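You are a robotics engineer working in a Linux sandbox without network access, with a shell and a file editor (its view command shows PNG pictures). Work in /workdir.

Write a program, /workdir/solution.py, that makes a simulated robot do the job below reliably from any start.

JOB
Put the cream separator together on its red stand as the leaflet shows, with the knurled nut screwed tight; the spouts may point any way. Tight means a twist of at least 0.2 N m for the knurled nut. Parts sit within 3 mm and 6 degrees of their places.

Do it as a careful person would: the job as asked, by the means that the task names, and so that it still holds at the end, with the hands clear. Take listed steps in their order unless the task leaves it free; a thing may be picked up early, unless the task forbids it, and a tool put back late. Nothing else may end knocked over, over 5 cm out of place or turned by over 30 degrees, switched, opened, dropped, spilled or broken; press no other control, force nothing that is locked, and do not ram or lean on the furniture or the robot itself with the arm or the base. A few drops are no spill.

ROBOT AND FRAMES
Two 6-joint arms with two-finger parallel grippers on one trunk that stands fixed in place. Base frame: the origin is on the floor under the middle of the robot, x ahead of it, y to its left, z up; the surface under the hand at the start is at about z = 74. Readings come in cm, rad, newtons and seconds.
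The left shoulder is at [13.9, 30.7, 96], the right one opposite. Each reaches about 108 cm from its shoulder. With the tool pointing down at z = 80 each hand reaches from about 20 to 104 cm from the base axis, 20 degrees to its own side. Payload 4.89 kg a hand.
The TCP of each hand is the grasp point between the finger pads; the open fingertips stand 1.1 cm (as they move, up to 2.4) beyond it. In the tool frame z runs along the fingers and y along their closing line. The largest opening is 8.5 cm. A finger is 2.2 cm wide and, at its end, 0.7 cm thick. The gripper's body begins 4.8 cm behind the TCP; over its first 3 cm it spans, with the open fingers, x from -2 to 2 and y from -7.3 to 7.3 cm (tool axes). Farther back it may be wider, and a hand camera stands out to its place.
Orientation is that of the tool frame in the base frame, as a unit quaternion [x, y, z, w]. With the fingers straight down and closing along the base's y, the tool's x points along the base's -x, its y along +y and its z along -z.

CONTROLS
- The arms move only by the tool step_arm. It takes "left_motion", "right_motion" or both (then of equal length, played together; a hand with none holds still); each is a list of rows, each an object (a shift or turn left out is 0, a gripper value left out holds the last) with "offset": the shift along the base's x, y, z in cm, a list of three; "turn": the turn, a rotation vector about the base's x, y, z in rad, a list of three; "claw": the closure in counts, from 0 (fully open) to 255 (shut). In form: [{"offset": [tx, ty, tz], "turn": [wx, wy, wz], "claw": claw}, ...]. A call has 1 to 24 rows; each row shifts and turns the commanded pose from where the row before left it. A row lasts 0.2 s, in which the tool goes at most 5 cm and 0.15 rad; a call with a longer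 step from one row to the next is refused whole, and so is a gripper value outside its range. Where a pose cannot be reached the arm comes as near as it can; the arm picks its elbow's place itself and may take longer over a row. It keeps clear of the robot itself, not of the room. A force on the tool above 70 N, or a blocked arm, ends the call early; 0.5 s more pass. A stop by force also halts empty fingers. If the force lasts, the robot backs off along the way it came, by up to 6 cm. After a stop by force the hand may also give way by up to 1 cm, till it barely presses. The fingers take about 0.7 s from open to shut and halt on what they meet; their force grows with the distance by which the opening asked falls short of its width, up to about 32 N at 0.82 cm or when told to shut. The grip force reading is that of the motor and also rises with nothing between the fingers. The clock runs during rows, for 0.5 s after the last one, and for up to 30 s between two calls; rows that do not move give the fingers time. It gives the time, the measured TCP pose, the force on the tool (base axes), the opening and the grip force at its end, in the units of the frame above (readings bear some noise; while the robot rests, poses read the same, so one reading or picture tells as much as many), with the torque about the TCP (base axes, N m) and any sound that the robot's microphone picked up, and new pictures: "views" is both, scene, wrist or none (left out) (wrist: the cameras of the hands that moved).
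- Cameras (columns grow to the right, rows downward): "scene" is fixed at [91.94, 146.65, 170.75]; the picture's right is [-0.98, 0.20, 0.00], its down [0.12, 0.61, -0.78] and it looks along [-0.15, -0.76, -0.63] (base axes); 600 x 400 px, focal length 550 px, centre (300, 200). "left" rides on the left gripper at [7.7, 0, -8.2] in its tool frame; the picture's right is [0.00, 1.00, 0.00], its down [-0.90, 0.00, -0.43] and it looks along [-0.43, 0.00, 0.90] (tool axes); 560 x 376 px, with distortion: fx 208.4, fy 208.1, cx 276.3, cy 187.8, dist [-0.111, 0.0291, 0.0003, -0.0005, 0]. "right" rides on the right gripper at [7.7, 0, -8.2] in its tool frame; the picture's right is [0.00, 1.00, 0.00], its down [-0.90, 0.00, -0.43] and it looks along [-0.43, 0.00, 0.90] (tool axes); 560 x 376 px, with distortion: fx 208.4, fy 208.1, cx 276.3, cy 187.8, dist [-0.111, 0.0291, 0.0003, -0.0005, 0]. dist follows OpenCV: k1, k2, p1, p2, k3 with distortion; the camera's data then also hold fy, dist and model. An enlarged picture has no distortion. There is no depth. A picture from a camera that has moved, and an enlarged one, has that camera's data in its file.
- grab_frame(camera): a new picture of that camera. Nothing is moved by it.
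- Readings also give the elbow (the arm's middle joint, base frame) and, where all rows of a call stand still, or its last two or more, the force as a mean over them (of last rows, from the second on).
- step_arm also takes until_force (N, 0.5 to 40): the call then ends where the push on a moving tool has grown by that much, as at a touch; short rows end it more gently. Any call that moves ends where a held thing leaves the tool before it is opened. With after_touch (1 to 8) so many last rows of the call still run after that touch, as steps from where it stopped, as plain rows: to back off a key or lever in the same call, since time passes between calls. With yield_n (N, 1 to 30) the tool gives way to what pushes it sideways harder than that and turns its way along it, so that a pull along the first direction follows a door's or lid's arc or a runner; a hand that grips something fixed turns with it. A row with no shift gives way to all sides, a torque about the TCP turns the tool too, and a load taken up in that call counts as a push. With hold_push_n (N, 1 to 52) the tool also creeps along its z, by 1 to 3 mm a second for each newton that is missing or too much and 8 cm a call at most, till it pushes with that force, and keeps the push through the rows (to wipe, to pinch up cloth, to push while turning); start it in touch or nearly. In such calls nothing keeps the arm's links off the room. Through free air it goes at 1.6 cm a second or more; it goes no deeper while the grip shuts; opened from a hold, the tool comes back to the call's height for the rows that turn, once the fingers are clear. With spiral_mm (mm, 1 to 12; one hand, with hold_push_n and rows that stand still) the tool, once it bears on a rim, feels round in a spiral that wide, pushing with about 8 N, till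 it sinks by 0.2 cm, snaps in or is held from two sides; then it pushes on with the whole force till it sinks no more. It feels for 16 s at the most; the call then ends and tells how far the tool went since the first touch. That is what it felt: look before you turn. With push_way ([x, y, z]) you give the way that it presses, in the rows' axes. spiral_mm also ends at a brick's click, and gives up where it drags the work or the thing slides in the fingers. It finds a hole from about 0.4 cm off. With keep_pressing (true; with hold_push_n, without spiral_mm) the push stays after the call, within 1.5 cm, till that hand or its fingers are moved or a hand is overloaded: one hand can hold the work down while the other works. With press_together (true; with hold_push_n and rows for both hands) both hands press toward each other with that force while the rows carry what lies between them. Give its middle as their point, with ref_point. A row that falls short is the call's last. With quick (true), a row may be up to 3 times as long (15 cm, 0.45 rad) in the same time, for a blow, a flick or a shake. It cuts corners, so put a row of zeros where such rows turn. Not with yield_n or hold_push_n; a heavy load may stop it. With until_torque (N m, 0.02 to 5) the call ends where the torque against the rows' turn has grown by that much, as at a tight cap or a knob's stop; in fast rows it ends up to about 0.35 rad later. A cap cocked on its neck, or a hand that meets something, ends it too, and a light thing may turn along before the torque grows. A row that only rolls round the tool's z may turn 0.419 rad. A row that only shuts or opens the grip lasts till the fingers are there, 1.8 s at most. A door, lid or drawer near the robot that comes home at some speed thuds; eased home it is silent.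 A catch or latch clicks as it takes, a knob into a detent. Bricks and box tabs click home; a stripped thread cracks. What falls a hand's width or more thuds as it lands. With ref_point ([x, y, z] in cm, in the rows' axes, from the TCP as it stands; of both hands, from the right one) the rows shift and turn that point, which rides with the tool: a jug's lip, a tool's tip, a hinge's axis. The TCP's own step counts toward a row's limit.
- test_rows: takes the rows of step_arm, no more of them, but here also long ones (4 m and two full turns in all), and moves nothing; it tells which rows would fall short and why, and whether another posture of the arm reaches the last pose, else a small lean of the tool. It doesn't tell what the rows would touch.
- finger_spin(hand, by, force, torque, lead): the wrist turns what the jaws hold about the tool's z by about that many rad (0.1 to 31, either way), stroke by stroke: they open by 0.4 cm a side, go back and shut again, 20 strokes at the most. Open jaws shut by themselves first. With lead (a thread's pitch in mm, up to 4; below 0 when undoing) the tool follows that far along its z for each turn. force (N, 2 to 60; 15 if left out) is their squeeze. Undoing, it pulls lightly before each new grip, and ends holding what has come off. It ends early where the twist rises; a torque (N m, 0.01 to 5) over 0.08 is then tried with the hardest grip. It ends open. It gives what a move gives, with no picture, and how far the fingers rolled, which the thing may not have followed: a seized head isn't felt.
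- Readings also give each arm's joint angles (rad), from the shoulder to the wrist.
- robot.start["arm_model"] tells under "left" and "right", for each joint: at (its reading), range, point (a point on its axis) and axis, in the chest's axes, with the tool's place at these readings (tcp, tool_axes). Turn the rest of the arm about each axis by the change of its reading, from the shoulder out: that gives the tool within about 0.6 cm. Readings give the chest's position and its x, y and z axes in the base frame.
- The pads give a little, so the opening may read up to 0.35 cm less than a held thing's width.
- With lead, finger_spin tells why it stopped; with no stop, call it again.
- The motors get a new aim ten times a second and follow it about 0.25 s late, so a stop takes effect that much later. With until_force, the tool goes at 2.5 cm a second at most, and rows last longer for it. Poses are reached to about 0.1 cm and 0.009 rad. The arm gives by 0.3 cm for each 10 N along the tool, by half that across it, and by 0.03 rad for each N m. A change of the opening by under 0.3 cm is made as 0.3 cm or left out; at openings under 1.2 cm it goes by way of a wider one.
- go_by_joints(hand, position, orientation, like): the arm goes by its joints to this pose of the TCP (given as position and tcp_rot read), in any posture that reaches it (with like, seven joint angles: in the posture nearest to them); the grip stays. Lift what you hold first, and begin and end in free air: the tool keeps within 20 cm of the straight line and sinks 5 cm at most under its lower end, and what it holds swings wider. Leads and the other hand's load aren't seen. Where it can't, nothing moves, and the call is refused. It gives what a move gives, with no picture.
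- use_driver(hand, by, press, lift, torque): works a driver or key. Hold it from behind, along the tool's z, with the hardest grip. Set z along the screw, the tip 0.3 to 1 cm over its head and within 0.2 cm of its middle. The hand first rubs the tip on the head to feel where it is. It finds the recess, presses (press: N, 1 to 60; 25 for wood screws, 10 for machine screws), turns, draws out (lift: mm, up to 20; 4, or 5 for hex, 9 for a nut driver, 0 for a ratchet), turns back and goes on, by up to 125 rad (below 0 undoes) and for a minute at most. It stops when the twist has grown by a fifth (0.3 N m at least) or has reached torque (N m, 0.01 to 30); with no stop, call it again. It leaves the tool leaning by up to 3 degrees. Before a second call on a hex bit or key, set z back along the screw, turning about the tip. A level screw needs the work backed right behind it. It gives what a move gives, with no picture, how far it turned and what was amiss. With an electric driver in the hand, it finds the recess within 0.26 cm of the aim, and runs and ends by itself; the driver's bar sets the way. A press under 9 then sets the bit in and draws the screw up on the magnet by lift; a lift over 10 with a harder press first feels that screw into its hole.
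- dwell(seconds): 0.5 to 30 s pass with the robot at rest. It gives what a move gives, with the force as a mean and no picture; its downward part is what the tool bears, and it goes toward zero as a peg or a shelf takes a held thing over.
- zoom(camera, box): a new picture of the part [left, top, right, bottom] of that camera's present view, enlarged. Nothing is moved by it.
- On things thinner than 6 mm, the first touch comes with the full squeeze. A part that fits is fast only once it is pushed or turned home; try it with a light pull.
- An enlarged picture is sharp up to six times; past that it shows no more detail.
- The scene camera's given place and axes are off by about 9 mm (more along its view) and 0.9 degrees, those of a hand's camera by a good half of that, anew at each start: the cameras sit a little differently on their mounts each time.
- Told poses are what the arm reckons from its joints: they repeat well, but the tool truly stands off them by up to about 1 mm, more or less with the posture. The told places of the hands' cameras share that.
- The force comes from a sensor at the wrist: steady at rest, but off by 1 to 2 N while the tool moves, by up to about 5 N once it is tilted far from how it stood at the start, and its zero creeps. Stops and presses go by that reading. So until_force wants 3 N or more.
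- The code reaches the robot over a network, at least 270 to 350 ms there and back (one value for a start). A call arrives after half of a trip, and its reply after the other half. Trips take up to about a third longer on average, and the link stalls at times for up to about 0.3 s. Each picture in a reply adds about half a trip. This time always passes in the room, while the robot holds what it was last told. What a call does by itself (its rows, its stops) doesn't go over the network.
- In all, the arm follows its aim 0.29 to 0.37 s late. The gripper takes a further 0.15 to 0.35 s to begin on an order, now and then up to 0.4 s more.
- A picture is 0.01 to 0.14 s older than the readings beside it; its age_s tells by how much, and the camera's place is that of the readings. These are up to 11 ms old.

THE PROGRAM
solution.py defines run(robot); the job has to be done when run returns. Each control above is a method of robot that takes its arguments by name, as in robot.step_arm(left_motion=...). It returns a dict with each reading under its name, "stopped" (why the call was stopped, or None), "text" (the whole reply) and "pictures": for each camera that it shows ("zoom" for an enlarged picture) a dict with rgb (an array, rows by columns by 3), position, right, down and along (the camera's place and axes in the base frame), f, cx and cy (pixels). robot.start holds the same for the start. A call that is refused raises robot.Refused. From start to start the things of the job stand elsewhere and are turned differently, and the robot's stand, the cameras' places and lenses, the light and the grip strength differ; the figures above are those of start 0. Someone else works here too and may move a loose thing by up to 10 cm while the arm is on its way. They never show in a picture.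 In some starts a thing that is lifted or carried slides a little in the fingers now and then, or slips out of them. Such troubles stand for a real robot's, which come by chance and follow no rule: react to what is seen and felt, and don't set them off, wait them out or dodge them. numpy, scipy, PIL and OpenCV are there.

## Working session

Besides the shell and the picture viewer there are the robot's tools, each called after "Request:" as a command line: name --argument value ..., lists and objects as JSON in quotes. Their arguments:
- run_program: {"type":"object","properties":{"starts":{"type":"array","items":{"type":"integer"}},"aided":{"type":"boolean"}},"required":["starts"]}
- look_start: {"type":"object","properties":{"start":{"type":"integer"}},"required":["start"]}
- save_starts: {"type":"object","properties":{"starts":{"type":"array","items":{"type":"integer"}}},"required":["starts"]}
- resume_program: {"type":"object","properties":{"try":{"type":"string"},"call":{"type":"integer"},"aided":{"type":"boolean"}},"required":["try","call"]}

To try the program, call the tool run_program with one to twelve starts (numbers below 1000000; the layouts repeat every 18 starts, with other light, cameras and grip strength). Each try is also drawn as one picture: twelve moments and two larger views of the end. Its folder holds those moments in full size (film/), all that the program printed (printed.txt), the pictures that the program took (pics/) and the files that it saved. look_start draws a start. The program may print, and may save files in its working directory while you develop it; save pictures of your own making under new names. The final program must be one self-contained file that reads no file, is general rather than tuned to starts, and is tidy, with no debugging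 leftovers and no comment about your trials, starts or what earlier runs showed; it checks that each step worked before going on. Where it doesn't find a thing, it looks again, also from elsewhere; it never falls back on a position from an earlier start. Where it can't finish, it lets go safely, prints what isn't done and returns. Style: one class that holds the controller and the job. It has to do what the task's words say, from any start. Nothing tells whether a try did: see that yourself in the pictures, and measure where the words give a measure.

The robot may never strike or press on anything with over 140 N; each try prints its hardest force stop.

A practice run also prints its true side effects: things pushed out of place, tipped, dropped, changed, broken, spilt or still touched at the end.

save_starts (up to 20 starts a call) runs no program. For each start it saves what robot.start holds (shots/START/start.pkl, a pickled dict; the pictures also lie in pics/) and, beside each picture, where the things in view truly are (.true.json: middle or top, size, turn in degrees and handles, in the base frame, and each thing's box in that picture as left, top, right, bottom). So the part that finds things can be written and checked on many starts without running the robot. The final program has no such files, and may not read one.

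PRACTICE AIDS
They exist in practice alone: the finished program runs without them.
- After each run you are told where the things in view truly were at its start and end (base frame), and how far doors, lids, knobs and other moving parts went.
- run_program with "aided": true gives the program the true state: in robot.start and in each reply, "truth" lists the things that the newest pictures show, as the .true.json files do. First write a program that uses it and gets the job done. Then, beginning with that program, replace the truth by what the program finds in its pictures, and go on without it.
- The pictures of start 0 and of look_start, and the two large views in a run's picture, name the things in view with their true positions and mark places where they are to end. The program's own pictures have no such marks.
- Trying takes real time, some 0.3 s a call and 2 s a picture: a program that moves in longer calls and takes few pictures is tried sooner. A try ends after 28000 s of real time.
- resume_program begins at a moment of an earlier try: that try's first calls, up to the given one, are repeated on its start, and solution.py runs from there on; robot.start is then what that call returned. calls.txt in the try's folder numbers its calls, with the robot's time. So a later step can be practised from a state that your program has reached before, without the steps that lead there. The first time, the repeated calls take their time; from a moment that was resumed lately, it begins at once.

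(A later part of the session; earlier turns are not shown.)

```bash
cd /workdir; cat src/c_motion.py; cat dev.py; cat plan.py
```

```text
    # ------------------------------------------------------------------ the arms and what is in their way

    def shoulder(self, hand):
        return np.add(self.robot.start['arm_model'][hand]['point'][0], self.robot.start['chest position'])

    def arm(self, tools, hand, gap):
        """For tool frames: balls round the arm (the fingers' first), their radii, the slack in
        reach (below 0: out of reach) and the yaw that the joints' turns add up to."""
        base = self.shoulder(hand)
        side = np.sign(base[1])
        along = tools[:, :3, 2]
        head = tools[:, :3, 3] - 24.2 * along
        distance = norm(head[:, :2] - base[:2])
        heading = (np.arctan2(head[:, 1] - base[1], head[:, 0] - base[0]) +
                   side * np.arcsin(np.minimum(13.4 / distance, 1)))
        out, left = circle(1, 0, heading), circle(1, 0, heading + np.pi / 2)
        inward, link = -side * left, unit(np.cross(along, left))
        wrist = head - 10 * link
        forward, upward = ((wrist - base) * out).sum(1), wrist[:, 2] - base[2]
        span = np.hypot(forward, upward)
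        rise = np.arctan2(upward, forward) + np.arccos(np.clip((span ** 2 + 269.6) / (85 * span), -1, 1))
        elbow = base + 42.5 * (np.cos(rise)[:, None] * out + np.sin(rise)[:, None] * UP)
        roll = np.arctan2((np.cross(link, tools[:, :3, 0]) * along).sum(1), -(link * tools[:, :3, 0]).sum(1))
        slack = np.min([80.6 - span, forward - np.interp(upward, (0, 10), (20, 12)), 20 * (2.95 - np.abs(roll)),
                        40 * (.9 - np.abs((along * left).sum(1)))], 0)
        half, tip = gap / 2, fingertip(gap)
        own = [(0, way * y, z, r) for way in (1, -1) for y, z, r in (
            (half + .4, tip - 1.1, 1.2), (half + .7, tip - 3.3, 1.5), (half + 1.3, tip - 6.2, 2.2), (4.2, -8, 2.5))]
        own += [(0, 0, -10, 4), (8.2, 0, -9.3, 2.4), (-4.2, 0, -10.3, 2.8)]
        own += [(0, 0, z, 4.3) for z in (-14.5, -19, -23, -26)]
        own = np.array(own)
        joint = wrist - 12.7 * inward
        links = [(wrist + 5 * link, 4.3), (wrist - link, 4.3), (wrist - 6 * inward, 4.3),
                 (joint - 2 * inward, 4.2), (joint + 2 * inward, 4.2), (elbow, 6.2), (elbow + 13.8 * inward, 6.5)]
        links += [(joint + share * (elbow - joint), 4.2) for share in np.arange(.12, .9, .125)]
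        links += [(base + 13.8 * inward + share * (elbow - base), 5.8) for share in (.25, .5, .75)]
        balls = np.concatenate([carry(tools, own[:, :3]), np.stack([ball for ball, _ in links], 1)], 1)
        return balls, np.r_[own[:, 3], [radius for _, radius in links]], slack, heading + roll

    def poses_of(self, tools, hand):
        upright = tools[:, :3, :3] @ DOWN
        lean = swing(upright[:, :, 2])
        twist = spin(-lean) @ upright
        yaw = np.arctan2(twist[:, 1, 0], twist[:, 0, 0])
        lean = np.einsum('nij,nj->ni', spin(-yaw[:, None] * UP), lean)
        yaw += 2 * np.pi * np.round((self.arm(tools, hand, 0)[3] - yaw) / (2 * np.pi))
        return np.c_[tools[:, :3, 3], yaw, lean[:, :2]]

    def posts(self, near, holders):
        """Upright cylinders (x, y, radius, top, may the fingers touch it) round all that stands about."""
        posts = [(70, 0, 999, self.table, bool(near))]
        posts += [(*post, any(norm(thing.pose[:2, 3] - post[:2]) < holders for thing in near)) for post in self.holders]
        for thing in self.stack + self.waiting:
            touch = any(thing is other for other in near)
            radii, heights = np.transpose(PARTS[thing.kind]['outline'])
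            body = radii > .6 * radii.max()
            levels = [(radii.max(), heights[body].max()), (radii[~body].max(initial=0) * .7, heights.max())]
            for radius, height in levels + [(radii.max(), 0)] * int(thing.pose[2, 2] < .95):
                x, y, z = carry(thing.pose, height * UP[None])[0]
                posts.append((x, y, radius, z + radius * norm(thing.pose[:2, 2]), touch))
            if 'pipe' in PARTS[thing.kind]:
                height, length = PARTS[thing.kind]['pipe']
                posts += [(x, y, .75, z + .9, False)
                          for x, y, z in carry(thing.pose, circle(np.linspace(6.4, length - .5, 4), height, 0))]
        if self.leaflet is None:
            posts.append((110, 0, 82, self.table + LEAFLET[2], False))
        else:
            beside = frame(self.stack[0].pose[:3, 3], self.leaflet[:3, :3])
            crank = [(x, 7.5, 0) for x in range(-2, 10, 2)] + [(8, 9.5, 0), (8, 11.5, 0)]
            posts += [(x, y, 1.4, self.table + 10.5, False) for x, y, _ in carry(beside, np.array(crank))]
            posts.append((*beside[:2, 3], 8.5, self.table + 1.5, False))
        return np.array(posts, float)

    @staticmethod
    def hull(kind):
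        """Points round a part, in its frame."""
        radius, height = extent(kind)
        angles = np.arange(16) * np.pi / 8
        points = [circle(radius, 0, angles), circle(radius, height, angles), np.zeros((1, 3))]
        if 'pipe' in PARTS[kind]:
            height, length = PARTS[kind]['pipe']
            points.append(circle(np.linspace(7, length + .5, 4), height - .7, 0))
        return np.vstack(points)

    def clearance(self, tools, hand, gap, load=None, near=(), holders=2):
        """For each tool frame, the room round arm and load points; below 0 also when out of reach.

        Fingers and load may touch the things in near, and the holders within that distance of them.
        """
        balls, radii, slack, _ = self.arm(tools, hand, gap)
        touching = np.arange(len(radii)) < 9
        if load is not None:
            balls = np.concatenate([balls, load], 1)
            radii, touching = np.r_[radii, np.zeros(load.shape[1])], np.r_[touching, np.ones(load.shape[1], bool)]
        posts = self.posts(near, holders)
        beside = np.hypot(balls[..., :1] - posts[:, 0], balls[..., 1:2] - posts[:, 1]) - posts[:, 2]
        above = balls[..., 2:] - posts[:, 3]
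        room = np.where((beside > 0) & (above > 0), np.hypot(beside, above), np.maximum(beside, above))
        room = np.where(touching[:, None] & (posts[:, 4] > 0), 99, room).min(2)
        if self.leaflet is not None:
            half, back, high = LEAFLET
            x, y, z = np.moveaxis(carry(np.linalg.inv(self.leaflet), balls), -1, 0)
            front, top = (z * back - y * high) / np.hypot(back, high), z - high
            at_edge = (y < back) & ((y - back) * back + top * high > 0)
            across = np.where(at_edge, np.hypot(y - back, top), np.maximum(np.maximum(front, top), y - 38))
            past = np.abs(x) - half
            room = np.minimum(room, np.where((across > 0) & (past > 0), np.hypot(across, past),
                                             np.maximum(across, past)) - .5)
        other = self.helper if hand == self.hand else self.hand
        others, sizes, _, _ = self.arm(self.tool(other)[None], other, self.gap(other))
        squares = np.square(balls).sum(-1)[..., None] + np.square(others[0]).sum(-1) - 2 * balls @ others[0].T
        room = np.minimum(room, (np.sqrt(np.abs(squares)) - sizes).min(2))
        for goal in self.unreached:
            slack[norm(carry(tools, np.eye(3) * -12) - carry(goal, np.eye(3) * -12)).max(1) < 3] = -1
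        return np.where(slack < 0, slack - 9, (room - radii).min(1))

    @staticmethod
    def between(corners, pace):
        """Poses along straight stretches between these, at most this share of a full row apart."""
        poses = [corners[0][None]]
        for start, end in zip(corners, corners[1:]):
            step = end - start
            rows = max(norm(step[:3]) / 4.8, (abs(step[3]) + norm(step[4:])) / .146)
            poses.append(np.linspace(start, end, int(np.ceil(rows / pace - 1e-6)) + 1)[1:])
        return np.vstack(poses)

    def route(self, goal, hand, gap):
        """The corners of a short and clear way from where a hand is to a tool frame."""
        start, end = self.poses_of(np.stack([self.tool(hand), goal]), hand)
        load = carry(self.held.grip, self.hull(self.held.kind)) if self.held and hand == self.hand else None

        def room(poses):
            tools = tool_frames(poses)
            return self.clearance(tools, hand, gap, None if load is None else carry(tools, load))

        def lack(way):
            """How much room is wanting along a way; less is asked near ends that have little."""
            poses = self.between(way, .4)
            wanted = [max(free, 0) + .3 * norm(poses[:, :3] - pose[:3]) - .1 for free, pose in zip(ends, (start, end))]
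            return np.maximum(np.minimum(3, np.minimum(*wanted)) - room(poses), 0)[1:]

        if self.clearance(goal[None], hand, gap, near=self.stack + self.waiting)[0] < 0:
            raise RuntimeError('there is no room for the %s arm where it should go' % hand)
        ends = room(np.stack([start, end]))
        if not lack([start, end]).any():
            return [start, end]
        aside = unit(np.cross(UP, end[:3] - start[:3]))
        levels = [min(start[2], end[2]) + 3] + [max(start[2], end[2]) + more for more in (0, 4, 9, 15, 22, 30)]
        ways = []
        for level, draw, bend in itertools.product(levels, (0, 7, 16), (0, 10, -10, 22, -22)):
            first, last = start.copy(), end.copy()
            for corner in (first, last):
                home = self.shoulder(hand)[:2] - corner[:2]
                corner[:2] += unit(home) * np.clip(norm(home) - 70, 0, draw)
                corner[2] = max(corner[2], level)
            ways.append(np.array([start, first, (first + last) / 2 + np.r_[bend * aside, 0, 0, 0], last, end]))
        ways.sort(key=lambda way: len(self.between(way, .25)) + .5 * way[:, 2].max())
        best, least = None, np.inf
        for count in range(len(ways) + 900):
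            way = ways[count] if count < len(ways) else best + np.outer(
                np.eye(5)[self.random.integers(1, 4)],
                self.random.normal(size=6) * (5, 5, 5, .3, .1, .1) * self.random.choice([.3, 1, 2]))
            cost = norm(lack(way))
            if cost < least:
                best, least = way, cost
            if least < (.3 if count > len(ways) else 1e-6):
                break
        if lack(best).max() > 2 or room(self.between(best, .4)).min() < min(*ends, .8) - .5:
            raise RuntimeError('there is no clear way for the %s hand' % hand)
        return best

    # ------------------------------------------------------------------ moving

    def play(self, rows, hand=None, **options):
        """Plays rows, in as many calls as it takes. Returns why it was stopped, if it was."""
        for first in range(0, len(rows), 24):
            self.state = self.robot.step_arm(**{(hand or self.hand) + '_motion': rows[first:first + 24]}, **options)
            if self.state['stopped']:
                break
        return self.state['stopped']

    @staticmethod
    def counts(gap):
        return int(np.clip(round(255 * (1 - gap / 8.5)), 0, 255))

    def rows_along(self, corners, pace=1.):
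        tools = tool_frames(self.between(corners, pace))
        turns = tools[1:, :3, :3] @ np.swapaxes(tools[:-1, :3, :3], 1, 2)
        return [{'offset': offset.tolist(), 'turn': Rotation.from_matrix(turn).as_rotvec().tolist()}
                for offset, turn in zip(np.diff(tools[:, :3, 3], axis=0), turns)]

    def rows_to(self, goal, hand=None, pace=1.):
        hand = hand or self.hand
        return self.rows_along(self.poses_of(np.stack([self.tool(hand), goal]), hand), pace)

    @staticmethod
    def rows_by(shift, step):
        count = max(1, int(np.ceil(norm(shift) / step)))
        return [{'offset': (np.asarray(shift) / count).tolist()} for _ in range(count)]

    def travel(self, goal, hand=None, gap=None):
        """Goes through free air to a tool frame, setting empty fingers to this opening on the way."""
        hand = hand or self.hand
        for _ in range(3):
            rows = self.rows_along(self.route(goal, hand, max(gap or 0, self.gap(hand))), .7 if self.held else 1.)
            if gap is not None:
                rows = [{**(rows or [{}])[0], 'claw': self.counts(gap)}] + rows[1:] + [{}] * (4 - len(rows))
            stopped = self.play(rows, hand)
            self.check_hold()
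            miss = np.linalg.inv(goal) @ self.tool(hand)
            if norm(miss[:3, 3]) < .5 and np.trace(miss[:3, :3]) > 2.998:
                return
            if stopped:
                self.play(self.rows_by(3 * UP, 1.5), hand)
        self.unreached.append(goal)
        raise RuntimeError('the %s hand did not get where it should' % hand)

    def check_hold(self):
        """Raises when the part that should be in the fingers is gone, and notes where to look for it."""
        thing = self.held
        if thing is None or self.gap() > max(np.multiply(thing.hold[3], (.4, 1)) - (0, .9)):
            return
        self.held = None
        pose = self.tool() @ thing.grip
        back = (thing.pose - pose)[:3, 3] * (1, 1, 0)
        self.lost_at[thing.kind] = pose[:3, 3] + unit(back) * min(norm(back) / 2, 5)
        if norm((thing.goal - pose)[:2, 3]) < 4:
            thing.pose = frame(thing.goal[:3, 3], upright(pose))
            self.waiting.append(thing)
        raise RuntimeError('the %s slipped from the fingers' % thing.kind)

    def strain(self, room):
        """The cost of having only so much room."""
        return np.where(room < .3, 999 - room, 2 * np.square(np.maximum(3.5 - room, 0)))

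    def aim_at(self, point, distance):
        """Takes the camera to where it sees a point from about this far, clear of the shut fingers."""
        home = point[:2] - self.shoulder(self.hand)[:2]
        turns, tilts, factors = combinations((0, .6, -.6, 1.3, -1.3), np.arange(6) * .2, (1, 1.25, 1.6, 2, 2.6)).T
        poses = np.c_[np.tile(point, (len(turns), 1)), np.arctan2(home[1], home[0]) + turns, 0 * tilts, -tilts]
        tools = tool_frames(poses) @ frame(np.outer(factors * distance, (.23, 0, -1)) - (5.8, 0, 0))
        costs = np.abs(turns) + 5 * tilts + 4 * factors + self.strain(self.clearance(tools, self.hand, 0))
        self.travel(tools[np.argmin(costs)], gap=0)

    def look(self):
        """A wide and an enlarged view from where the hand is."""
        rows, columns = self.robot.start['pictures'][self.hand]['rgb'].shape[:2]
        return [self.wide_view(), self.zoom([.2 * columns, .08 * rows, .8 * columns, .68 * rows])]

    def look_at(self, point, distance=34.):
        self.aim_at(point, distance)
        return self.look()

    # ------------------------------------------------------------------ grips

    @staticmethod
    def grips(radius, low, high, width, tilts, flare=0.):
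        """Tool frames in a part's frame that pinch it, tilted about the closing line; and those tilts."""
        pad = combinations(np.linspace(-1.1, 1.1, 12), [0], fingertip(width) - np.linspace(0, 2.4, 13))
        found = []
        for tilt, side in itertools.product(tilts, (1, -1) if radius else (1,)):
< truncated lines 263-358 >
...'])] = 999
        total = take_costs + np.minimum(give_costs, 200)
        if total.min() > 900:
            self.doubt(thing, 'out of reach')
        best = np.argmin(total + self.random.uniform(0, .5, room.shape))
        return grips[best], give_costs.flat[best] < 200

    def plan_seating(self, turns):
        """The tool frame that holds the part upright at its goal, turned by the best of these angles."""
        thing = self.held
        now = self.tool() @ thing.grip
        parts = frame(thing.goal[:3, 3]) @ turned(turns) @ frame([0, 0, 0], upright(now))
        tools = parts @ np.linalg.inv(thing.grip)
        room = np.minimum(*(self.clearance(lift @ tools, self.hand, thing.hold[4],
                                           carry(lift @ parts, self.hull(thing.kind)), self.stack + [thing])
                            for lift in (np.eye(4), frame(self.clear_of(thing.goal)))))
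        yaws = self.poses_of(np.concatenate([self.tool()[None], tools]), self.hand)[:, 3]
        return tools[np.argmin(self.strain(room) + 2 * np.abs(yaws[1:] - yaws[0]))]

    def plan_laying(self):
        """The frame in which the held part is best let go over free table, and whether it will stand there.

        It is turned as far upright as the arm allows. Where it would not tip onto its foot, it is laid
        as it lay before, with room for a tilted hand at its top end.
        """
        thing = self.held
        (radius, height), hull, opening = extent(thing.kind), self.hull(thing.kind), thing.hold[4]
        turns, tilts, lifts = combinations(TURNS[::2], np.arange(-12, 13) * .1, (.3, 1.3, 2.3)).T
        axes = spin(np.outer(turns, UP)) @ spin(np.outer(tilts, (0, 1, 0))) @ DOWN @ thing.grip[:3, :3]
        leans, headings = tilt_of(axes), np.arctan2(axes[:, 1, 2], axes[:, 0, 2])
        stands = leans < np.arctan(2.2 * radius / height) - .25
        costs = 8 * lifts + np.where(stands, 30 * leans, 100 + 200 * np.abs(leans - tilt_of(thing.pose)))
        found = []
        for first, second in itertools.combinations_with_replacement(self.homes.values(), 2):
            spot = np.r_[(first + second)[:2, 3] / 2, self.table]
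            if all(norm(spot[:2] - holder[:2]) > 10 for holder in self.holders):
                parts = frame(spot + np.outer(lifts, UP)) @ laid(thing.kind, axes)
                tools = parts @ np.linalg.inv(thing.grip)
                again = tool_frames(np.c_[tools[:, :3, 3], headings, 0 * tilts, 0 * tilts + .75])
                room = np.minimum(self.clearance(frame(4 * (UP - tools[:, :3, 2])) @ tools, self.hand, opening),
                                  self.clearance(tools, self.hand, opening, carry(parts, hull), [thing]))
                total = costs + self.strain(room) + .1 * norm(spot - self.tool()[:3, 3])
                total += ~stands * np.minimum(self.strain(self.clearance(again, self.hand, 4, near=[thing])), 99)
                found.append((total.min(), parts[total.argmin()], stands[total.argmin()]))
        cost, part, stands = min(found, key=lambda entry: entry[0], default=(999, None, None))
        if cost > 900:
            raise LookupError('there is no room to lay the %s down' % thing.kind)
        return part, stands


# ===== development wrapper (not part of the final program) =====
import pickle, time, traceback, os
np.set_printoptions(precision=2, suppress=True, linewidth=200)
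exec(open('/workdir/plan.py').read())
LOG = open('log.txt', 'w')
class Counted:
    def __init__(s, robot): s.r = robot; s.start = robot.start; s.Refused = robot.Refused; s.n = 0; s.truth = None
    def __getattr__(s, name):
        def call(**k):
            s.n += 1; r = getattr(s.r, name)(**k)
            if r.get('truth'): s.truth = r['truth']
            return r
        return call
class Dev(Assembler):
    ranking = quiet = False; bestq = 0; drops = {}; fallen = []; go_on = False
    def say(s, *a): print(f"{s.robot.n:3d} {s.state['time_s']:5.0f}", *a, file=LOG, flush=True)
    def true(s, kind, p):
        kind = {'plug foot': 'tap plug', 'tube': 'milk tank'}.get(kind, kind); T = [t for t in s.robot.truth or [] if t['name'] == kind]
        if not T: return ''
        t = min(T, key=lambda t: np.hypot(t['centre'][0] - p[0], t['centre'][1] - p[1]) + abs(t['foot_top_z'][0] - p[2]))
        a = np.radians(t['yaw']); c = np.array(t['centre'][:2]) - ((t['size'][0] - 11.15) / 2 * np.array([np.cos(a), np.sin(a)]) if 'spout' in kind else 0)
        return f"TRUE {c} {t['foot_top_z']} tilt {t['tilt']} yaw {t['yaw']}"
    def view_of(s, picture, camera):
        v = super().view_of(picture, camera); v.n = s.robot.n; return v
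    def fit(s, kind, pose, views, spread, axes=None, others=(), tries=2500):
        P, q = super().fit(kind, pose, views, spread, axes, others, tries)
        if s.quiet: s.bestq = max(s.bestq, q)
        elif tries > 100:
            d = P[:3, 3] - pose[:3, 3]
            s.say('   fit', kind, f'q{q:.2f}', P[:3, 3], 'd', d, 'tilt', np.degrees(swing(P[:3, 2])[:2]).round(1), s.true(kind, P[:3, 3]))
            s.fits.append(dict(n=s.robot.n, kind=kind, pose=pose, P=P, q=q, spread=spread, axes=axes, others=others, cal=s.mount_error, tool=s.tool(), gap=s.gap(),
                               views=[{k: v for k, v in vars(w).items() if k != 'fields'} for w in views]))
            v = views[0]; im = v.rgb[:, :, ::-1].copy()
            for u in s.project(v, carry(P, s.contour(kind, P, v, others)[0])): cv2.circle(im, (int(round(u[0])), int(round(u[1]))), 1, (0, 255, 0), -1)
            cv2.imwrite(f"f{s.robot.n:03d}_{kind.replace(' ', '')[:9]}.png", im)
        return P, q
    def play(s, rows, hand=None, **o):
        h = hand or s.hand; r = super().play(rows, hand, **o)
        if r or o or (rows and 'claw' in rows[0] and len(rows) == 1):
            s.say('   play', h[0], len(rows), *[f'{k[6:]}={v}' for k, v in o.items()], s.tool(h)[:3, 3], 'F', *s.state[h + '_wrist_force'], 'T', *s.state[h + '_torque'], 'gap', s.gap(h), '| STOP ' + r[11:55] if r else '')
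        for line in s.state.get('text', '').split('\n') if rows else []:
            if 'sound' in line.lower() or 'heard' in line.lower() or 'short' in line.lower(): s.say('   text', line[:200])
        return r
    def recognise(s, views, fallen=False):
        n = len(s.waiting); super().recognise(views, fallen)
        s.say('recognise', '|'.join(f'{t.kind[:8]} {t.pose[0,3]:.1f},{t.pose[1,3]:.1f}' for t in s.waiting[n:]), 'MISSING', s.missing())
        s.seen.append([{k: v for k, v in vars(w).items() if k != 'fields'} for w in views])
    def calibrate(s, views, foot):
        r = super().calibrate(views, foot); s.say('calibrate', r, s.stack[0].pose[:3, 3], s.mount_error * [1, 1, 1, 57, 57, 57]); return r
    def with_heading(s, kind, pose, views):
        P = super().with_heading(kind, pose, views)
        if 'pipe' in PARTS[kind] or 'ring' in kind: s.say('   heading', kind, round(np.degrees(np.arctan2(P[1, 0], P[0, 0]))), s.true(kind, P[:3, 3])[-9:])
        return P
    def shows_rubber(s, view, pose):
        s.say('   redness', s.colours(view, carry(pose, circle(3.57, .3, np.arange(12) * np.pi / 6)), s.bodies()[1:2])[:, 0], 'steel', s.colours(view, carry(pose, circle(2.6, .6, np.arange(6) * np.pi / 3)), s.bodies()[1:2])[:, 0])
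        return super().shows_rubber(view, pose)
    def find_leaflet(s, views):
        r = super().find_leaflet(views); s.say('leaflet', round(r, 2), s.leaflet[:2, 3], np.degrees(np.arctan2(*s.leaflet[1::-1, 0])).round(1)); return r
    def plan_grip(s, thing):
        s.save('grip') if thing.pose[2, 2] < .9 else 0
        g, d = super().plan_grip(thing); s.say('  grip', thing.kind, s.poses_of((thing.pose @ g)[None], s.hand)[0], 'direct', d, 'part tilt %.0f' % np.degrees(tilt_of(thing.pose))); return g, d
    def plan_laying(s):
        s.save('lay'); p, st = super().plan_laying(); s.say('LAY', s.held.kind, p[:3, 3], 'lean %.0f' % np.degrees(tilt_of(p)), st, 'low %.1f' % (lowest(s.held.kind, p) - s.table), s.poses_of((p @ np.linalg.inv(s.held.grip))[None], s.hand)[0]); return p, st
    def suspects(s, kind, views):
        s.save('suspects'); s.fallen.append((s.robot.n, kind, None, [{k: v for k, v in vars(w).items() if k != 'fields'} for w in views], s.robot.truth)); s.ranking = True
        s.tiles = []; t = time.process_time(); r = super().suspects(kind, views); s.ranking = False
        s.say('SUSPECTS', kind, 'cpu %.0f' % (time.process_time() - t), *[f'#{i}:{l:.2f}@{p[0]:.0f},{p[1]:.0f}' for i, (l, p) in sorted(enumerate(s.tiles), key=lambda e: -e[1][0])[:6]], s.true(kind, r[0])); return r
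    def lower(s, d, f, slow=1.3):
        r = super().lower(d, f, slow)
        if s.held: s.say('  lowered', r, 'foot over table %.2f' % ((s.tool() @ s.held.grip)[2, 3] - s.table), 'seat %.2f' % (s.held.goal[2, 3] - s.table))
        return r
    def hover(s, h): super().hover(h); s.say('  hover', h, (s.tool() @ s.held.grip - s.held.goal)[:3, 3], s.tool()[:3, 3])
    def drag(s, sp, p): s.say('  DRAG', sp.pose[:3, 3], s.poses_of(p[None], s.hand)[0], s.pipe_pinch(sp, sp.pose)[1]); super().drag(sp, p); s.say('  dragged', sp.pose[:3, 3])
    def swing_pipe(s, sp): s.say('  SWING'); s.save('swing'); super().swing_pipe(sp); s.say('  swung', sp.pose[:3, 3], round(np.degrees(np.arctan2(*sp.pose[1::-1, 0]))))
    def plan_sweep(s, sp, pts):
        w = super().plan_sweep(sp, pts); s.say('  sweep', None if w is None else (s.room_without(sp, w, 1.8), w[0, :3, 2], w[-1, :3, 2])); return w
    def inspect(s, thing, lifted=0.):
        r = super().inspect(thing, lifted); s.say('  inspect', thing.kind, r, 'miss', thing.pose[:3, 3] - s.seat_of(thing.kind)[:3, 3]); return r
    def save(s, name):
        pickle.dump({k: v for k, v in vars(s).items() if k not in ('robot', 'state', 'sections', 'fits', 'seen', 'first_looks') and not callable(v)}, open(f'state{s.robot.n + s.base:03d}_{name}.pkl', 'wb'))
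    def fit_fallen(s, kind, around, reach, views):
        s.quiet = True; P, q = super().fit_fallen(kind, around, reach, views); s.quiet = False
        if s.ranking: s.tiles.append((s.likeness(kind, P, q, views), middle_of(kind, P))); return P, q
        s.save('fallen'); s.fallen.append((s.robot.n, kind, around, [{k: v for k, v in vars(w).items() if k not in ('fields', 'mask')} for w in views], s.robot.truth))
        s.say('FALLEN', kind, around[:2], reach, middle_of(kind, P), 'low %.2f tilt %.0f q %.2f like %.2f' % (lowest(kind, P), np.degrees(tilt_of(P)), q, s.likeness(kind, P, q, views)), s.true(kind, P[:3, 3]))
        return P, q
    def seat(s):
        t = s.held; k = t.kind; rng = np.random.default_rng(s.robot.n)
        if t.direct and s.drops.get(k) and k not in s.dropped and s.over_stand(t.goal):
            spec = s.drops[k].pop(0)
            if not s.drops[k] or s.drops[k][0] is None: s.dropped.add(k); s.drops[k] = s.drops[k][1:]
            if isinstance(spec, int):
                rows = s.rows_along(s.route(frame(s.clear_of(t.goal)) @ s.plan_seating(TURNS), s.hand, s.gap()), .7)[:spec + 3]; rows[min(spec, len(rows) - 1)]['claw'] = s.counts(t.hold[3] + .9)
                s.play(rows); s.play(s.rows_by(2 * UP, 1)); s.play([{'claw': 255}]); s.say('DROP', k, spec, s.tool()[:3, 3]); s.check_hold()
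            elif spec:
                for i in range(3000):
                    p = t.pose[:3, 3] + (t.goal - t.pose)[:3, 3] * rng.uniform(0, .5) + rng.normal(size=3) * (4 + i / 200); p[2] = s.table + rng.uniform(.5, 3.5 + i / 400)
                    axes = spin(UP * rng.uniform(0, 6.28)) @ spin([0, spec * rng.choice([-1, 1]), 0]) @ DOWN @ t.grip[:3, :3]
                    part = frame(p) @ laid(k, axes); tool = part @ np.linalg.inv(t.grip)
                    if carry(np.linalg.inv(s.leaflet), p[None])[0, 1] > -30 and min(s.clearance(tool[None], s.hand, t.hold[4], carry(part, s.hull(k))[None], [t], 0)[0], s.clearance((frame(4 * (UP - tool[:3, 2])) @ tool)[None], s.hand, t.hold[4])[0]) > 1: break
                else: s.say('NO TOPPLE'); return super().seat()
                s.travel(tool); s.play([{'claw': s.counts(t.hold[4])}, {}] + s.rows_by(4 * (UP - tool[:3, 2]), 2.5)); s.play([{'claw': 255}]); s.say('TOPPLE', k, spec, p); s.check_hold()
        return super().seat()
    def add(s, kind):
        if s.skip: s.skip -= 1; return
        global SLACK
        if s.only is not None:
            if kind not in s.only: return
            s.only.remove(kind)
        s.dropped = set(); s.say('ADD', kind); s.save(kind.replace(' ', '')); SLACK = SLACKS.get(kind, .22)
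        try: super().add(kind)
        except LookupError as e:
            if not s.go_on: raise
            s.say('GIVEUP', e); s.lost_at.clear(); s.empty_places.clear(); s.held = None; s.gone.append(kind); s.waiting = [t for t in s.waiting if t.kind != kind or s.at_rest(kind, t.pose)]
    def tighten(s):
        if s.stack[-1].kind != 'knurled nut' or s.no_tighten: return
        s.say('TIGHTEN'); s.save('tighten'); super().tighten()
    def missing(s):
        kinds = list(FULL)
        for k in [t.kind for t in s.stack[1:] + s.waiting] + s.gone:
            if k in kinds: kinds.remove(k)
        return kinds
    def survey(s):
        if not RESUME: return super().survey()
        vars(s).update({k: v for k, v in pickle.load(open(RESUME, 'rb')).items() if k not in ('skip', 'no_tighten', 'base', 'only')})
        s.skip = len(s.stack) - 1; s.base = int(os.path.basename(RESUME)[5:8]); s.no_tighten = 'tighten' not in RESUME and 'knurled nut' in [t.kind for t in s.stack]
FULL = list(ORDER)
_print = print
def run(robot):
    global print
    which = None
    for n in map(int, os.listdir('/workdir/shots')):
        if np.allclose(pickle.load(open(f'/workdir/shots/{n}/start.pkl', 'rb'))['pictures']['scene']['position'], robot.start['pictures'].get('scene', {}).get('position', 0), atol=.02): which = n
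    d = Dev(Counted(robot)); d.fits = []; d.seen = []; d.skip = 0; d.base = 0; d.no_tighten = False; d.only = None; d.gone = []
    tweak(which, d)
    def both(*a, **k):
        _print(*a, **k)
        if 'file' not in k: d.say('PRINT', *a)
    print = both
    try: d.run()
    except Exception: d.say(traceback.format_exc())
    d.save('end'); d.say('END')
    pickle.dump([(t, [{k: v for k, v in vars(w).items() if k != 'fields'} for w in ws]) for t, ws in d.first_looks], open('first.pkl', 'wb')); pickle.dump(d.fallen, open('fallen.pkl', 'wb')); pickle.dump(d.fits, open('fits.pkl', 'wb')); pickle.dump(d.seen, open('seen.pkl', 'wb'))
    _print(' ' * 1500)
RESUME = None
ATTEMPTS = 12
SLACKS = {'necked disc': .8, 'bowl hood': .4, 'knurled nut': .5}
def tweak(which, d):
    d.go_on = True; d.no_tighten = True
    if which in (8, 0, 4, 12, 7, 2):
        d.only = ['skim milk spout', 'cream spout', 'float chamber', 'float', 'milk tank', 'tap plug']
        d.drops = {'tap plug': {8: [4], 0: [2], 4: [1.3], 7: [3], 12: [6], 2: [1.3]}[which]}
    else:
        d.only = ['bowl bottom', 'bowl hood', 'knurled nut']
        d.drops = {'knurled nut': [1.5, 1.4]}
```

```bash
cd /workdir; sed -n 255,362p src/c_motion.py; cat t57.py; cat t56.py; cat cal.py
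```

```text
    # ------------------------------------------------------------------ grips

    @staticmethod
    def grips(radius, low, high, width, tilts, flare=0.):
        """Tool frames in a part's frame that pinch it, tilted about the closing line; and those tilts."""
        pad = combinations(np.linspace(-1.1, 1.1, 12), [0], fingertip(width) - np.linspace(0, 2.4, 13))
        found = []
        for tilt, side in itertools.product(tilts, (1, -1) if radius else (1,)):
            axes = spin([0, -tilt, 0]) @ DOWN
            x, _, z = (pad @ axes.T).T
            middle = x[z <= z.min() + high - low].mean()
            wall = frame([0, side * radius, low], spin([-side * flare, 0, 0]))
            found.append((wall @ frame([-middle, 0, -z.min()], axes), tilt))
        return [np.array(column) for column in zip(*found)]

    @staticmethod
    def pinch_of(kind, grips):
        """For tool frames in a part's frame: frames in the middle of the pinch, with y along the closing line."""
        radius, low, high, _, _ = PARTS[kind]['grip']
        across = unit(grips[:, :3, 1] * (1, 1, 0))
        side = np.sign((across * grips[:, :3, 3]).sum(1, keepdims=True))
        return frame(radius * side * across + UP * (low + high) / 2) @ turned(np.arctan2(-across[:, 0], across[:, 1]))

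    def seat_of(self, kind):
        """The frame of the place where the next part belongs."""
        guide = next(thing for thing in self.stack if thing.kind == PARTS[kind]['onto'])
        height = PARTS[kind]['seat'] + DISC_PITCH * sum(thing.kind == kind == 'skimming disc' for thing in self.stack)
        place = carry(guide.pose, UP[None] * extent(guide.kind)[1] * .8)[0, :2]
        if is_wide(kind):     # these parts have play, which must not add up
            place = (place + self.stack[0].pose[:2, 3]) / 2
        return frame([*place, self.table + height])

    def over_stand(self, pose):
        return norm(pose[:2, 3] - self.stack[0].pose[:2, 3]) < 4

    def top_at(self, pose):
        """How high the stack or the holder at a part's place reaches."""
        tops = [top for x, y, _, top in self.holders if np.hypot(x - pose[0, 3], y - pose[1, 3]) < 2]
        if self.over_stand(pose):
            tops += [thing.pose[2, 3] + extent(thing.kind)[1] for thing in self.stack]
        return max(tops + [pose[2, 3] + .5])

    def clear_of(self, pose):
        """The shift that lifts a part from this place, clear of what it sits on."""
        return UP * (self.top_at(pose) + 2.5 - pose[2, 3])

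    def rise_over(self, kind, pose):
        """The shift that lifts the fingers from their grip on a part, to look at it from clear above."""
        top = max(extent(kind)[1], self.top_at(pose) - pose[2, 3] if self.over_stand(pose) else 0)
        return UP * (top - PARTS[kind]['grip'][1] + (5.5 if 'disc' in kind else 4))

    def at_rest(self, kind, pose):
        """Whether a part stands upright and as high as it does while it waits for its turn."""
        return abs(pose[2, 3] - self.table - PARTS[kind]['rest']) < .3 and pose[2, 2] > np.cos(.08)

    def ways_to_take(self, thing):
        """Tool frames in a waiting part's frame, by tilt and by turn; their tilts; and the room they have."""
        kind, pose = thing.kind, thing.pose
        radius, low, high, width, opening = hold_for(kind, pose)
        flare = PARTS[kind].get('flare', 0)
        if pose[2, 2] < .6:
            past = 1.1 if extent(kind)[0] < width / 2 + .1 else .2     # a wider end would meet the fingers
            tilts = np.outer((1, -1), np.arange(.45, min(tilt_of(pose) + past, np.pi), .15)).ravel()
        elif kind == 'rubber ring':
            tilts = (-.8, .8)
        else:
            tilts = (0, -.2, -.4, -.6, -.8, .2, .4) + ((-.95, .6, .8) if radius else ())
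        grips, tilts = self.grips(radius, low, high, width, tilts, flare)
        level = np.arctan2(pose[2, 1], pose[2, 0]) if pose[2, 2] < np.cos(.05) else 0
        tools = pose @ (turned(TURNS + level)[None] @ grips[:, None]).reshape(-1, 4, 4)
        near = [thing] + (self.stack if self.over_stand(pose) else [])
        if 'holder' in PARTS[kind] and self.at_rest(kind, pose):
            room = self.clearance(tools, self.hand, opening, near=near)
        else:
            tips = carry(tools, combinations((1.1, -1.1), (width / 2, -width / 2), [fingertip(width)]))
            tools[:, 2, 3] += np.maximum(max(lowest(kind, pose), self.table) - .1 - tips[..., 2].min(1), 0)
            room, lenient = (self.clearance(tools, self.hand, opening, near=near, holders=reach) for reach in (2, 99))
            room = np.maximum(room, np.minimum(lenient, 1 + room / 6))
        room = np.minimum(room, self.clearance(frame(self.rise_over(kind, pose)) @ tools, self.hand, opening))
        skewed = np.abs(np.abs(tools[:, 2, 1]) - flare) > (.35 if kind == 'rubber ring' else .08)
        room[skewed | (tools[:, 2, 2] > -.3)] = -9
        return np.linalg.inv(pose) @ tools, tilts, room.reshape(len(tilts), -1)

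    def plan_grip(self, thing):
        """The best tool frame in a part's frame for taking it, and whether it can go to its goal in that grip."""
        kind, hand, near = thing.kind, self.hand, self.stack + [thing]
        radius, _, _, width, opening = thing.hold
        grips, tilts, room = self.ways_to_take(thing)
        takes, gives, over = thing.pose @ grips, thing.goal @ grips, frame(self.clear_of(thing.goal))
        load = np.tile(carry(over @ thing.goal, self.hull(kind)[:33]), (len(gives), 1, 1))
        take_costs = self.strain(room)
        give_costs = self.strain(np.minimum(self.clearance(gives, hand, opening, near=near),
                                            self.clearance(over @ gives, hand, width, load, near))).reshape(room.shape)
        if kind == 'rubber ring' and self.at_rest(kind, thing.pose):
            rest = min((holder[:2] for holder in self.holders), key=lambda place: norm(thing.pose[:2, 3] - place))
            walls = (thing.pose @ self.pinch_of(kind, grips))[:, :2, 3]
            take_costs += 12 * np.square((walls - rest) @ thing.pose[:2, 1]).reshape(room.shape)
        take_yaws, give_yaws = (self.poses_of(tools, hand)[:, 3].reshape(room.shape) for tools in (takes, gives))
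        now = self.poses_of(self.tool()[None], hand)[0, 3]
        awkward = tilts < 0 if kind == 'tap plug' else tilts > 0     # from overhead, the plug's knob hides its foot
        leaning = np.where(awkward, 30, 14) * np.abs(tilts) + (0 if radius else 30) * (tilts != 0)
        take_costs += 1.5 * np.abs(take_yaws - now) + leaning[:, None]
        give_costs = (give_costs[:, None] + 2 * np.abs(give_yaws[:, None] - take_yaws[..., None])).min(2)
        give_costs[(np.abs(tilts) > 1.1) | (thing.hold != PARTS[kind]['grip'])] = 999
        total = take_costs + np.minimum(give_costs, 200)
        if total.min() > 900:
            self.doubt(thing, 'out of reach')
        best = np.argmin(total + self.random.uniform(0, .5, room.shape))
from cal import *
n,run=122,'032'
A,sv,st=setup(n); A.calibrate(st,A.stack[0].pose[:3,3]); f=lambda k:glob.glob(f'runs/{run}_start{n}/pics/{k:03d}_*.png')[0]
S=A.stack[0].pose; ims=[]
v=A.view(f(312),2.4); P,q=A.fit('milk tank',frame(S[:3,3]+21.08*UP),[v],(.12,.12,.15,.02,.02,0)); print('tank',P[:3,3],q); A.stack.append(NS(kind='milk tank',pose=P)); goal=A.seat_of('tap plug'); print('goal',goal[:3,3])
grip=np.linalg.inv(A.grips(0,7.7,9.5,1.8,(0,))[0][0])
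v=A.view(f(321),1.8); T=A.tool(); pinch=T@grip@frame([0,0,8.6]); print('tool',T[:3,3],T[:3,2])
P,q=A.fit('tap plug',T@grip,[v],(.25,.06,.1,.015,.05,.02),pinch); print('held',P[:3,3],(T@grip)[:3,3],q,np.degrees(swing(P[:3,2]))); ims.append(overlay(A,v,[('tap plug',P)])); grip=np.linalg.inv(T)@P
v=A.view(f(324),1.8); T=A.tool(); print('tool',T[:3,3],T[:3,2],T[:3,0],'foot',(T@grip)[:3,3])
foot,q=A.fit('plug foot',T@grip,[v],(.12,.12,0,0,0,0)); tube,q2=A.fit('tube',goal,[v],(.2,.2,0,0,0,0),others=[('tap plug',foot)]); print('foot',foot[:3,3],q,'tube',tube[:3,3],q2); ims.append(overlay(A,v,[('plug foot',foot),('tube',tube)])); grip=np.linalg.inv(T)@foot
v=A.view(f(329),1.8); T=A.tool(); w=A.view(f(330),1.8); print('tool',T[:3,3],T[:3,2],'foot',(T@grip)[:3,3]); ims.append(overlay(A,v,[('tap plug',T@grip),('tube',tube)]))
P,q=A.fit('tap plug',T@grip@frame(1.5*UP),[v,w],(.3,.06,1,.015,.08,.02),T@grip@frame([0,0,8.6]),tries=20000); print(P[:3,3],q,np.degrees(swing(P[:3,2]))); ims.append(overlay(A,v,[('tap plug',P)]))
sheet(ims,2)
from cal import *
def ring_case(n,run,nb,ni):
    A,sv,st=setup(n); A.calibrate(st,A.stack[0].pose[:3,3]); f=lambda k:glob.glob(f'runs/{run}_start{n}/pics/{k:03d}_*.png')[0]
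    v=A.view(f(nb),4.5); E=frame(A.seat_of('bowl bottom')[:3,3]); P,q=A.fit('bowl bottom',E,[v],(.12,.12,.15,.02,.02,0)); print('bottom',P[:3,3],q,np.degrees(tilt_of(P)))
    A.stack.append(NS(kind='bowl bottom',pose=P)); E=A.seat_of('rubber ring'); v=A.view(f(ni),0); print('seat',E[:3,3])
    for k in range(4):
        R,q=A.fit('rubber ring',E,[v],(.12,.12,.15,.02,.02,0),others=A.bodies()[1:2]); print((R-E)[:3,3],q,np.degrees(tilt_of(R)),A.shows_rubber(v,E),A.shows_rubber(v,R))
    for X in (E,R): print(A.colours(v,carry(X,circle(3.57,.3,np.arange(36)*np.pi/18)),A.bodies()[1:2])[:,0])
    sheet([overlay(A,v,[('rubber ring',R)],2)],1)
ring_case(123,'032',46,64)
from fl import *
D=pickle.load(open('tmp/cal.pkl','rb'))
cam=lambda p: frame(p['position'],np.array([p['right'],p['down'],p['along']]).T)
def setup(n):
    run,sv,st=D[n]; A=make(n); h=A.hand; s=A.robot.start
    mount=np.linalg.inv(frame(s[h+'_position'],Rotation.from_quat(s[h+'_tcp_rot']).as_matrix()))@cam(s['pictures'][h])
    def view(f,gap=0):
        p=pic(f); T=cam(p)@np.linalg.inv(mount); A.state={h+'_position':T[:3,3],h+'_tcp_rot':Rotation.from_matrix(T[:3,:3]).as_quat(),h+'_finger_gap':gap}
        v=A.view_of(p,h); v.n=int(os.path.basename(f)[:3]); return v
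    sv=[view(f) for f in sv]; st=[view(f,8.5) for f in st]
    A.stack=[NS(kind='stand',pose=frame(A.spot_stand(sv[:4:2])[0]))]; A.view=view
    return A,sv,st
if __name__=='__main__':
  for n in sorted(D)[int(sys.argv[1])::2]:
    A,sv,st=setup(n); ok=A.calibrate(st); P=A.stack[0].pose
    print(n,D[n][0],ok,P[:3,3],A.mount_error*[1,1,1,57,57,57],np.array([A.agreement('stand',P[None],[v],1.,1)[0] for v in st]),flush=True)
```

```bash
cd /workdir; ls runs | tail -30; cat runs/032_start122/printed.txt; cat runs/032_start129/printed.txt; tail -45 runs/032_start122/calls.txt | cut -c1-220
```

```text
030_start0
030_start1
030_start12
030_start13
030_start15
030_start17
030_start2
030_start3
030_start4
030_start7
030_start8
030_start9
031_start0
031_start12
031_start2
031_start4
031_start7
031_start8
032_start120
032_start121
032_start122
032_start123
032_start124
032_start125
032_start126
032_start127
032_start128
032_start129
032_start130
032_start131
Not finished: the plug does not sit upright in the tank. Not fitted: tap plug.
Trying again: the rubber ring slipped from the fingers
Trying again: the fingers met something over the rubber ring
Trying again: the fingers met something over the rubber ring
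Trying again: the fingers met something over the rubber ring
Trying again: the fingers met something over the rubber ring
Trying again: the fingers met something over the rubber ring
Trying again: the fingers met something over the rubber ring
Trying again: the fingers met something over the rubber ring
Trying again: the fingers met something over the rubber ring
Trying again: the fingers met something over the rubber ring
Trying again: the fingers met something over the rubber ring
Trying again: the fingers met something over the rubber ring
Not finished: the rubber ring could not be fitted. Not fitted: rubber ring, skimming disc, skimming disc, skimming disc, skimming disc, skimming disc, necked disc, bowl hood, knurled nut, skim milk spout, cream spout, float chamber, float, milk tank, tap plug.
284 665.1 s step_arm
285 665.5 s zoom
286 666.1 s grab_frame
287 669.4 s step_arm
288 671.2 s step_arm
289 676.0 s step_arm
290 677.8 s step_arm
291 678.1 s zoom
292 680.2 s step_arm
293 680.5 s zoom
294 682.6 s step_arm
295 685.5 s step_arm
296 687.3 s step_arm
297 690.2 s step_arm
298 692.6 s step_arm
299 694.4 s step_arm
300 698.8 s step_arm
301 700.6 s step_arm
302 700.9 s zoom
303 703.0 s step_arm
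304 703.3 s zoom
305 705.4 s step_arm
306 708.4 s step_arm
307 710.6 s step_arm
308 713.6 s step_arm
309 716.0 s step_arm
310 717.8 s step_arm
311 722.2 s step_arm
312 724.0 s step_arm
313 724.3 s zoom
314 726.4 s step_arm
315 726.8 s zoom
316 728.9 s step_arm
317 731.8 s step_arm
318 733.6 s step_arm
319 736.6 s step_arm
320 739.0 s step_arm
321 740.8 s step_arm
322 745.2 s step_arm
323 747.0 s step_arm
324 747.3 s zoom
325 749.4 s step_arm
326 749.7 s zoom
327 752.4 s step_arm
328 753.6 s step_arm
```

```bash
cd /workdir; cat t58.py; cat fl.py; time python3 t58.py | tail -40
```

```text
from t11 import *
import glob,re,collections
# held fits (axes given) against the truth in the log
R=collections.defaultdict(list)
for d in sorted(glob.glob('runs/0[123]*_start*')):
    if not os.path.exists(d+'/log.txt') or int(d[5:8])<14: continue
    L=open(d+'/log.txt').read().split('\n'); held=False; first=False
    for l in L:
        if re.search(r'play . 1 \[',l): first=True
        m=re.search(r'fit (.*) q(\S+) \[(.*?)\] d \[(.*?)\] tilt \[(.*?)\] TRUE \[(.*?)\] \[(.*?),.*tilt (\d+)',l)
        if m and first:
            first=False; P=np.array(m[3].split(),float); dd=np.array(m[4].split(),float); T=np.r_[np.array(m[6].split(),float),float(m[7])]
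            if P[2]>84: R[m[1]].append((d[5:],float(m[2]),T-(P-dd),T-P,int(m[8]),np.array(m[5].split(),float)))
for k,v in R.items():
    print(k,len(v),'q pct',np.percentile([x[1] for x in v],[0,5,50]),'median err',np.median([x[3] for x in v],0))
    for x in v:
        if abs(x[2][2])>.3 and x[4]<3 or norm(x[3][:2])>.3 or (x[4]>3 and not is_wide(k)): print('    ',x[0],'q',x[1],'true-prior',x[2],'true-fit',x[3],'tilt',x[4],x[5])
"""views from the pics of a final-build run"""
from t11 import *
import glob
def pic(path):
    j=json.load(open(path[:-4]+'.json')); j['rgb']=cv2.imread(path)[:,:,::-1].copy(); return j
def final_run(run,n):
    A=make(n); d=f'runs/{run}_start{n}/pics/'; files=sorted(glob.glob(d+'*.png'))
    h=A.hand; first=pic(d+f'000_{h}.png')
    cam=lambda p: frame(p['position'],np.array([p['right'],p['down'],p['along']]).T)
    ax=cam(first); 
    mount=frame([7.7,0,-8.2],np.array([[0,1,0],[-.9,0,-.43],[-.43,0,.9]]).T)
    def view(f,gap=0):
        p=pic(f); T=cam(p)@np.linalg.inv(mount); A.state={h+'_position':T[:3,3],h+'_tcp_rot':Rotation.from_matrix(T[:3,:3]).as_quat(),h+'_finger_gap':gap}
        v=A.view_of(p,h); v.n=int(os.path.basename(f)[:3]); return v
    files=[f for f in files if not os.path.basename(f).startswith('000')]
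    sv=[view(f) for f in files[:6]]+[view(f) for f in files[10:14]]; st=[view(f,8.5) for f in files[6:10]]
    place,_=A.spot_stand(sv[:4:2]); A.stack=[NS(kind='stand',pose=frame(place))]; A.find_leaflet(sv[::2]); print(A.calibrate(st,place),A.stack[0].pose[:3,3]); A.find_leaflet(sv[::2])
    return A,sv,{int(os.path.basename(f)[:3]):f for f in files},view
     029_start8 q 0.89 true-prior [ 0.03 -0.37 -0.18] true-fit [-0.45  0.43 -1.15] tilt 10 [-7.  -5.8]
     030_start0 q 0.91 true-prior [ 0.35 -0.37 -0.09] true-fit [-0.43  0.33 -1.16] tilt 12 [-7.  -7.4]
     030_start12 q 0.94 true-prior [ 0.1  -0.05 -0.05] true-fit [-0.32  0.16 -0.41] tilt 4 [-1.8 -3.4]
     030_start2 q 0.89 true-prior [ 0.22 -0.22 -0.35] true-fit [-0.32  0.26 -1.14] tilt 8 [-5.8 -4.6]
     030_start3 q 0.87 true-prior [ 0.41  0.04 -0.58] true-fit [-0.58 -0.13 -1.52] tilt 10 [ 4.2 -8.8]
     030_start7 q 0.9 true-prior [ 0.45  0.09 -0.5 ] true-fit [-0.54 -0.25 -1.31] tilt 9 [ 2.8 -7.2]
     030_start8 q 0.88 true-prior [ 0.09 -0.37 -0.21] true-fit [-0.42  0.31 -0.96] tilt 9 [-5.2 -4.8]
     031_start0 q 0.91 true-prior [ 0.36 -0.38 -0.13] true-fit [-0.43  0.35 -1.2 ] tilt 12 [-7.3 -7.5]
     031_start12 q 0.92 true-prior [ 0.12 -0.15 -0.21] true-fit [-0.3   0.3  -0.75] tilt 7 [-4.3 -3.5]
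     031_start2 q 0.89 true-prior [ 0.09 -0.18 -0.21] true-fit [-0.26  0.17 -0.69] tilt 5 [-3.5 -3. ]
     031_start4 q 0.9 true-prior [ 0.36  0.18 -0.89] true-fit [-0.41 -0.37 -1.83] tilt 10 [ 4.1 -7.4]
     031_start7 q 0.89 true-prior [ 0.49 -0.09 -0.58] true-fit [-0.53 -0.31 -1.43] tilt 10 [ 3.5 -7.9]
cream spout 41 q pct [0.78 0.81 0.86] median err [-0.06 -0.04 -0.28]
     029_start3 q 0.78 true-prior [-0.07  0.07 -0.22] true-fit [-0.11  0.28 -0.4 ] tilt 2 [-2.4  0.4]
float chamber 39 q pct [0.81 0.84 0.89] median err [-0.13  0.04 -0.13]
     029_start8 q 0.9 true-prior [-0.06  0.07 -0.25] true-fit [-0.32  0.07 -0.13] tilt 2 [-1.8 -1.1]
     030_start8 q 0.9 true-prior [-0.02 -0.01 -0.46] true-fit [-0.29  0.1  -0.31] tilt 3 [-2.8 -2. ]
     031_start4 q 0.9 true-prior [0.07 0.02 0.01] true-fit [-0.3  -0.06 -0.18] tilt 3 [-2.6 -1. ]
milk tank 38 q pct [0.73 0.76 0.86] median err [-0.09 -0.04 -0.02]
     014_start11 q 0.82 true-prior [ 0.6  -0.26 -0.59] true-fit [ 0.13 -0.1  -0.25] tilt 2 [-1.2  1.7]
     014_start12 q 0.85 true-prior [-0.57  0.12 -0.35] true-fit [-0.18  0.08 -0.06] tilt 1 [ 0.8 -0.7]
     014_start13 q 0.76 true-prior [-0.81  0.18 -0.37] true-fit [-0.23  0.07 -0.02] tilt 1 [-0.1  0.4]
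     021_start41 q 0.85 true-prior [ 0.45  0.68 -0.42] true-fit [ 0.    0.1  -0.19] tilt 1 [-0.8  1.9]
     021_start47 q 0.89 true-prior [ 0.48 -0.48 -0.53] true-fit [ 0.09 -0.09 -0.23] tilt 1 [0.5 1.3]
     023_start11 q 0.73 true-prior [ 0.13  0.47 -0.44] true-fit [ 0.14  0.06 -0.08] tilt 1 [-0.   1.7]
     023_start14 q 0.87 true-prior [-0.75 -0.57 -0.32] true-fit [-0.22 -0.17 -0.03] tilt 0 [-0.6  0.2]
     030_start2 q 0.82 true-prior [-0.56 -0.24 -0.1 ] true-fit [-0.26 -0.23  0.1 ] tilt 0 [ 0.4 -0.2]
     030_start7 q 0.91 true-prior [-0.57 -0.25 -0.77] true-fit [ 0.01 -0.04 -0.31] tilt 2 [0.7 1.6]
     031_start0 q 0.88 true-prior [ 0.33 -0.48 -0.34] true-fit [-0.03 -0.06 -0.13] tilt 1 [0.2 0.8]
     031_start8 q 0.8 true-prior [-0.42 -0.05 -0.37] true-fit [-0.15 -0.01  0.08] tilt 0 [-1.3 -0.6]
tap plug 29 q pct [-0.08 -0.07  0.71] median err [0.01 0.   0.03]
     014_start12 q -0.08 true-prior [ -2.75 -25.74 -16.5 ] true-fit [ -2.75 -25.74 -16.5 ] tilt 73 [-0. -0.]
     014_start12 q -0.07 true-prior [ -2.75 -25.74 -16.5 ] true-fit [ -2.75 -25.74 -16.5 ] tilt 73 [ 0. -0.]
     014_start12 q -0.07 true-prior [ -2.75 -25.74 -16.5 ] true-fit [ -2.75 -25.74 -16.5 ] tilt 73 [-0. -0.]
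     030_start0 q 0.36 true-prior [0.53 1.46 0.71] true-fit [0.02 0.35 0.59] tilt 24 [ 6.9 -3.6]
     030_start12 q 0.53 true-prior [-0.29 -0.55  0.03] true-fit [0.15 0.11 0.06] tilt 7 [-3.5  2.3]
     031_start12 q 0.65 true-prior [-0.05  0.1  -0.69] true-fit [-0.02 -0.02 -0.57] tilt 0 [-1.1 -1.4]
float 33 q pct [0.55 0.64 0.72] median err [-0.09 -0.01  0.01]
     021_start27 q 0.55 true-prior [ 0.06 -0.12 -0.71] true-fit [ 0.   -0.11 -0.49] tilt 0 [ 4.1 -0.6]
     021_start46 q 0.74 true-prior [-0.04  0.09 -0.04] true-fit [-0.31  0.04  0.1 ] tilt 0 [-0.5 -0.6]
real	0m1.898s
user	0m0.875s
sys	0m0.174s
```

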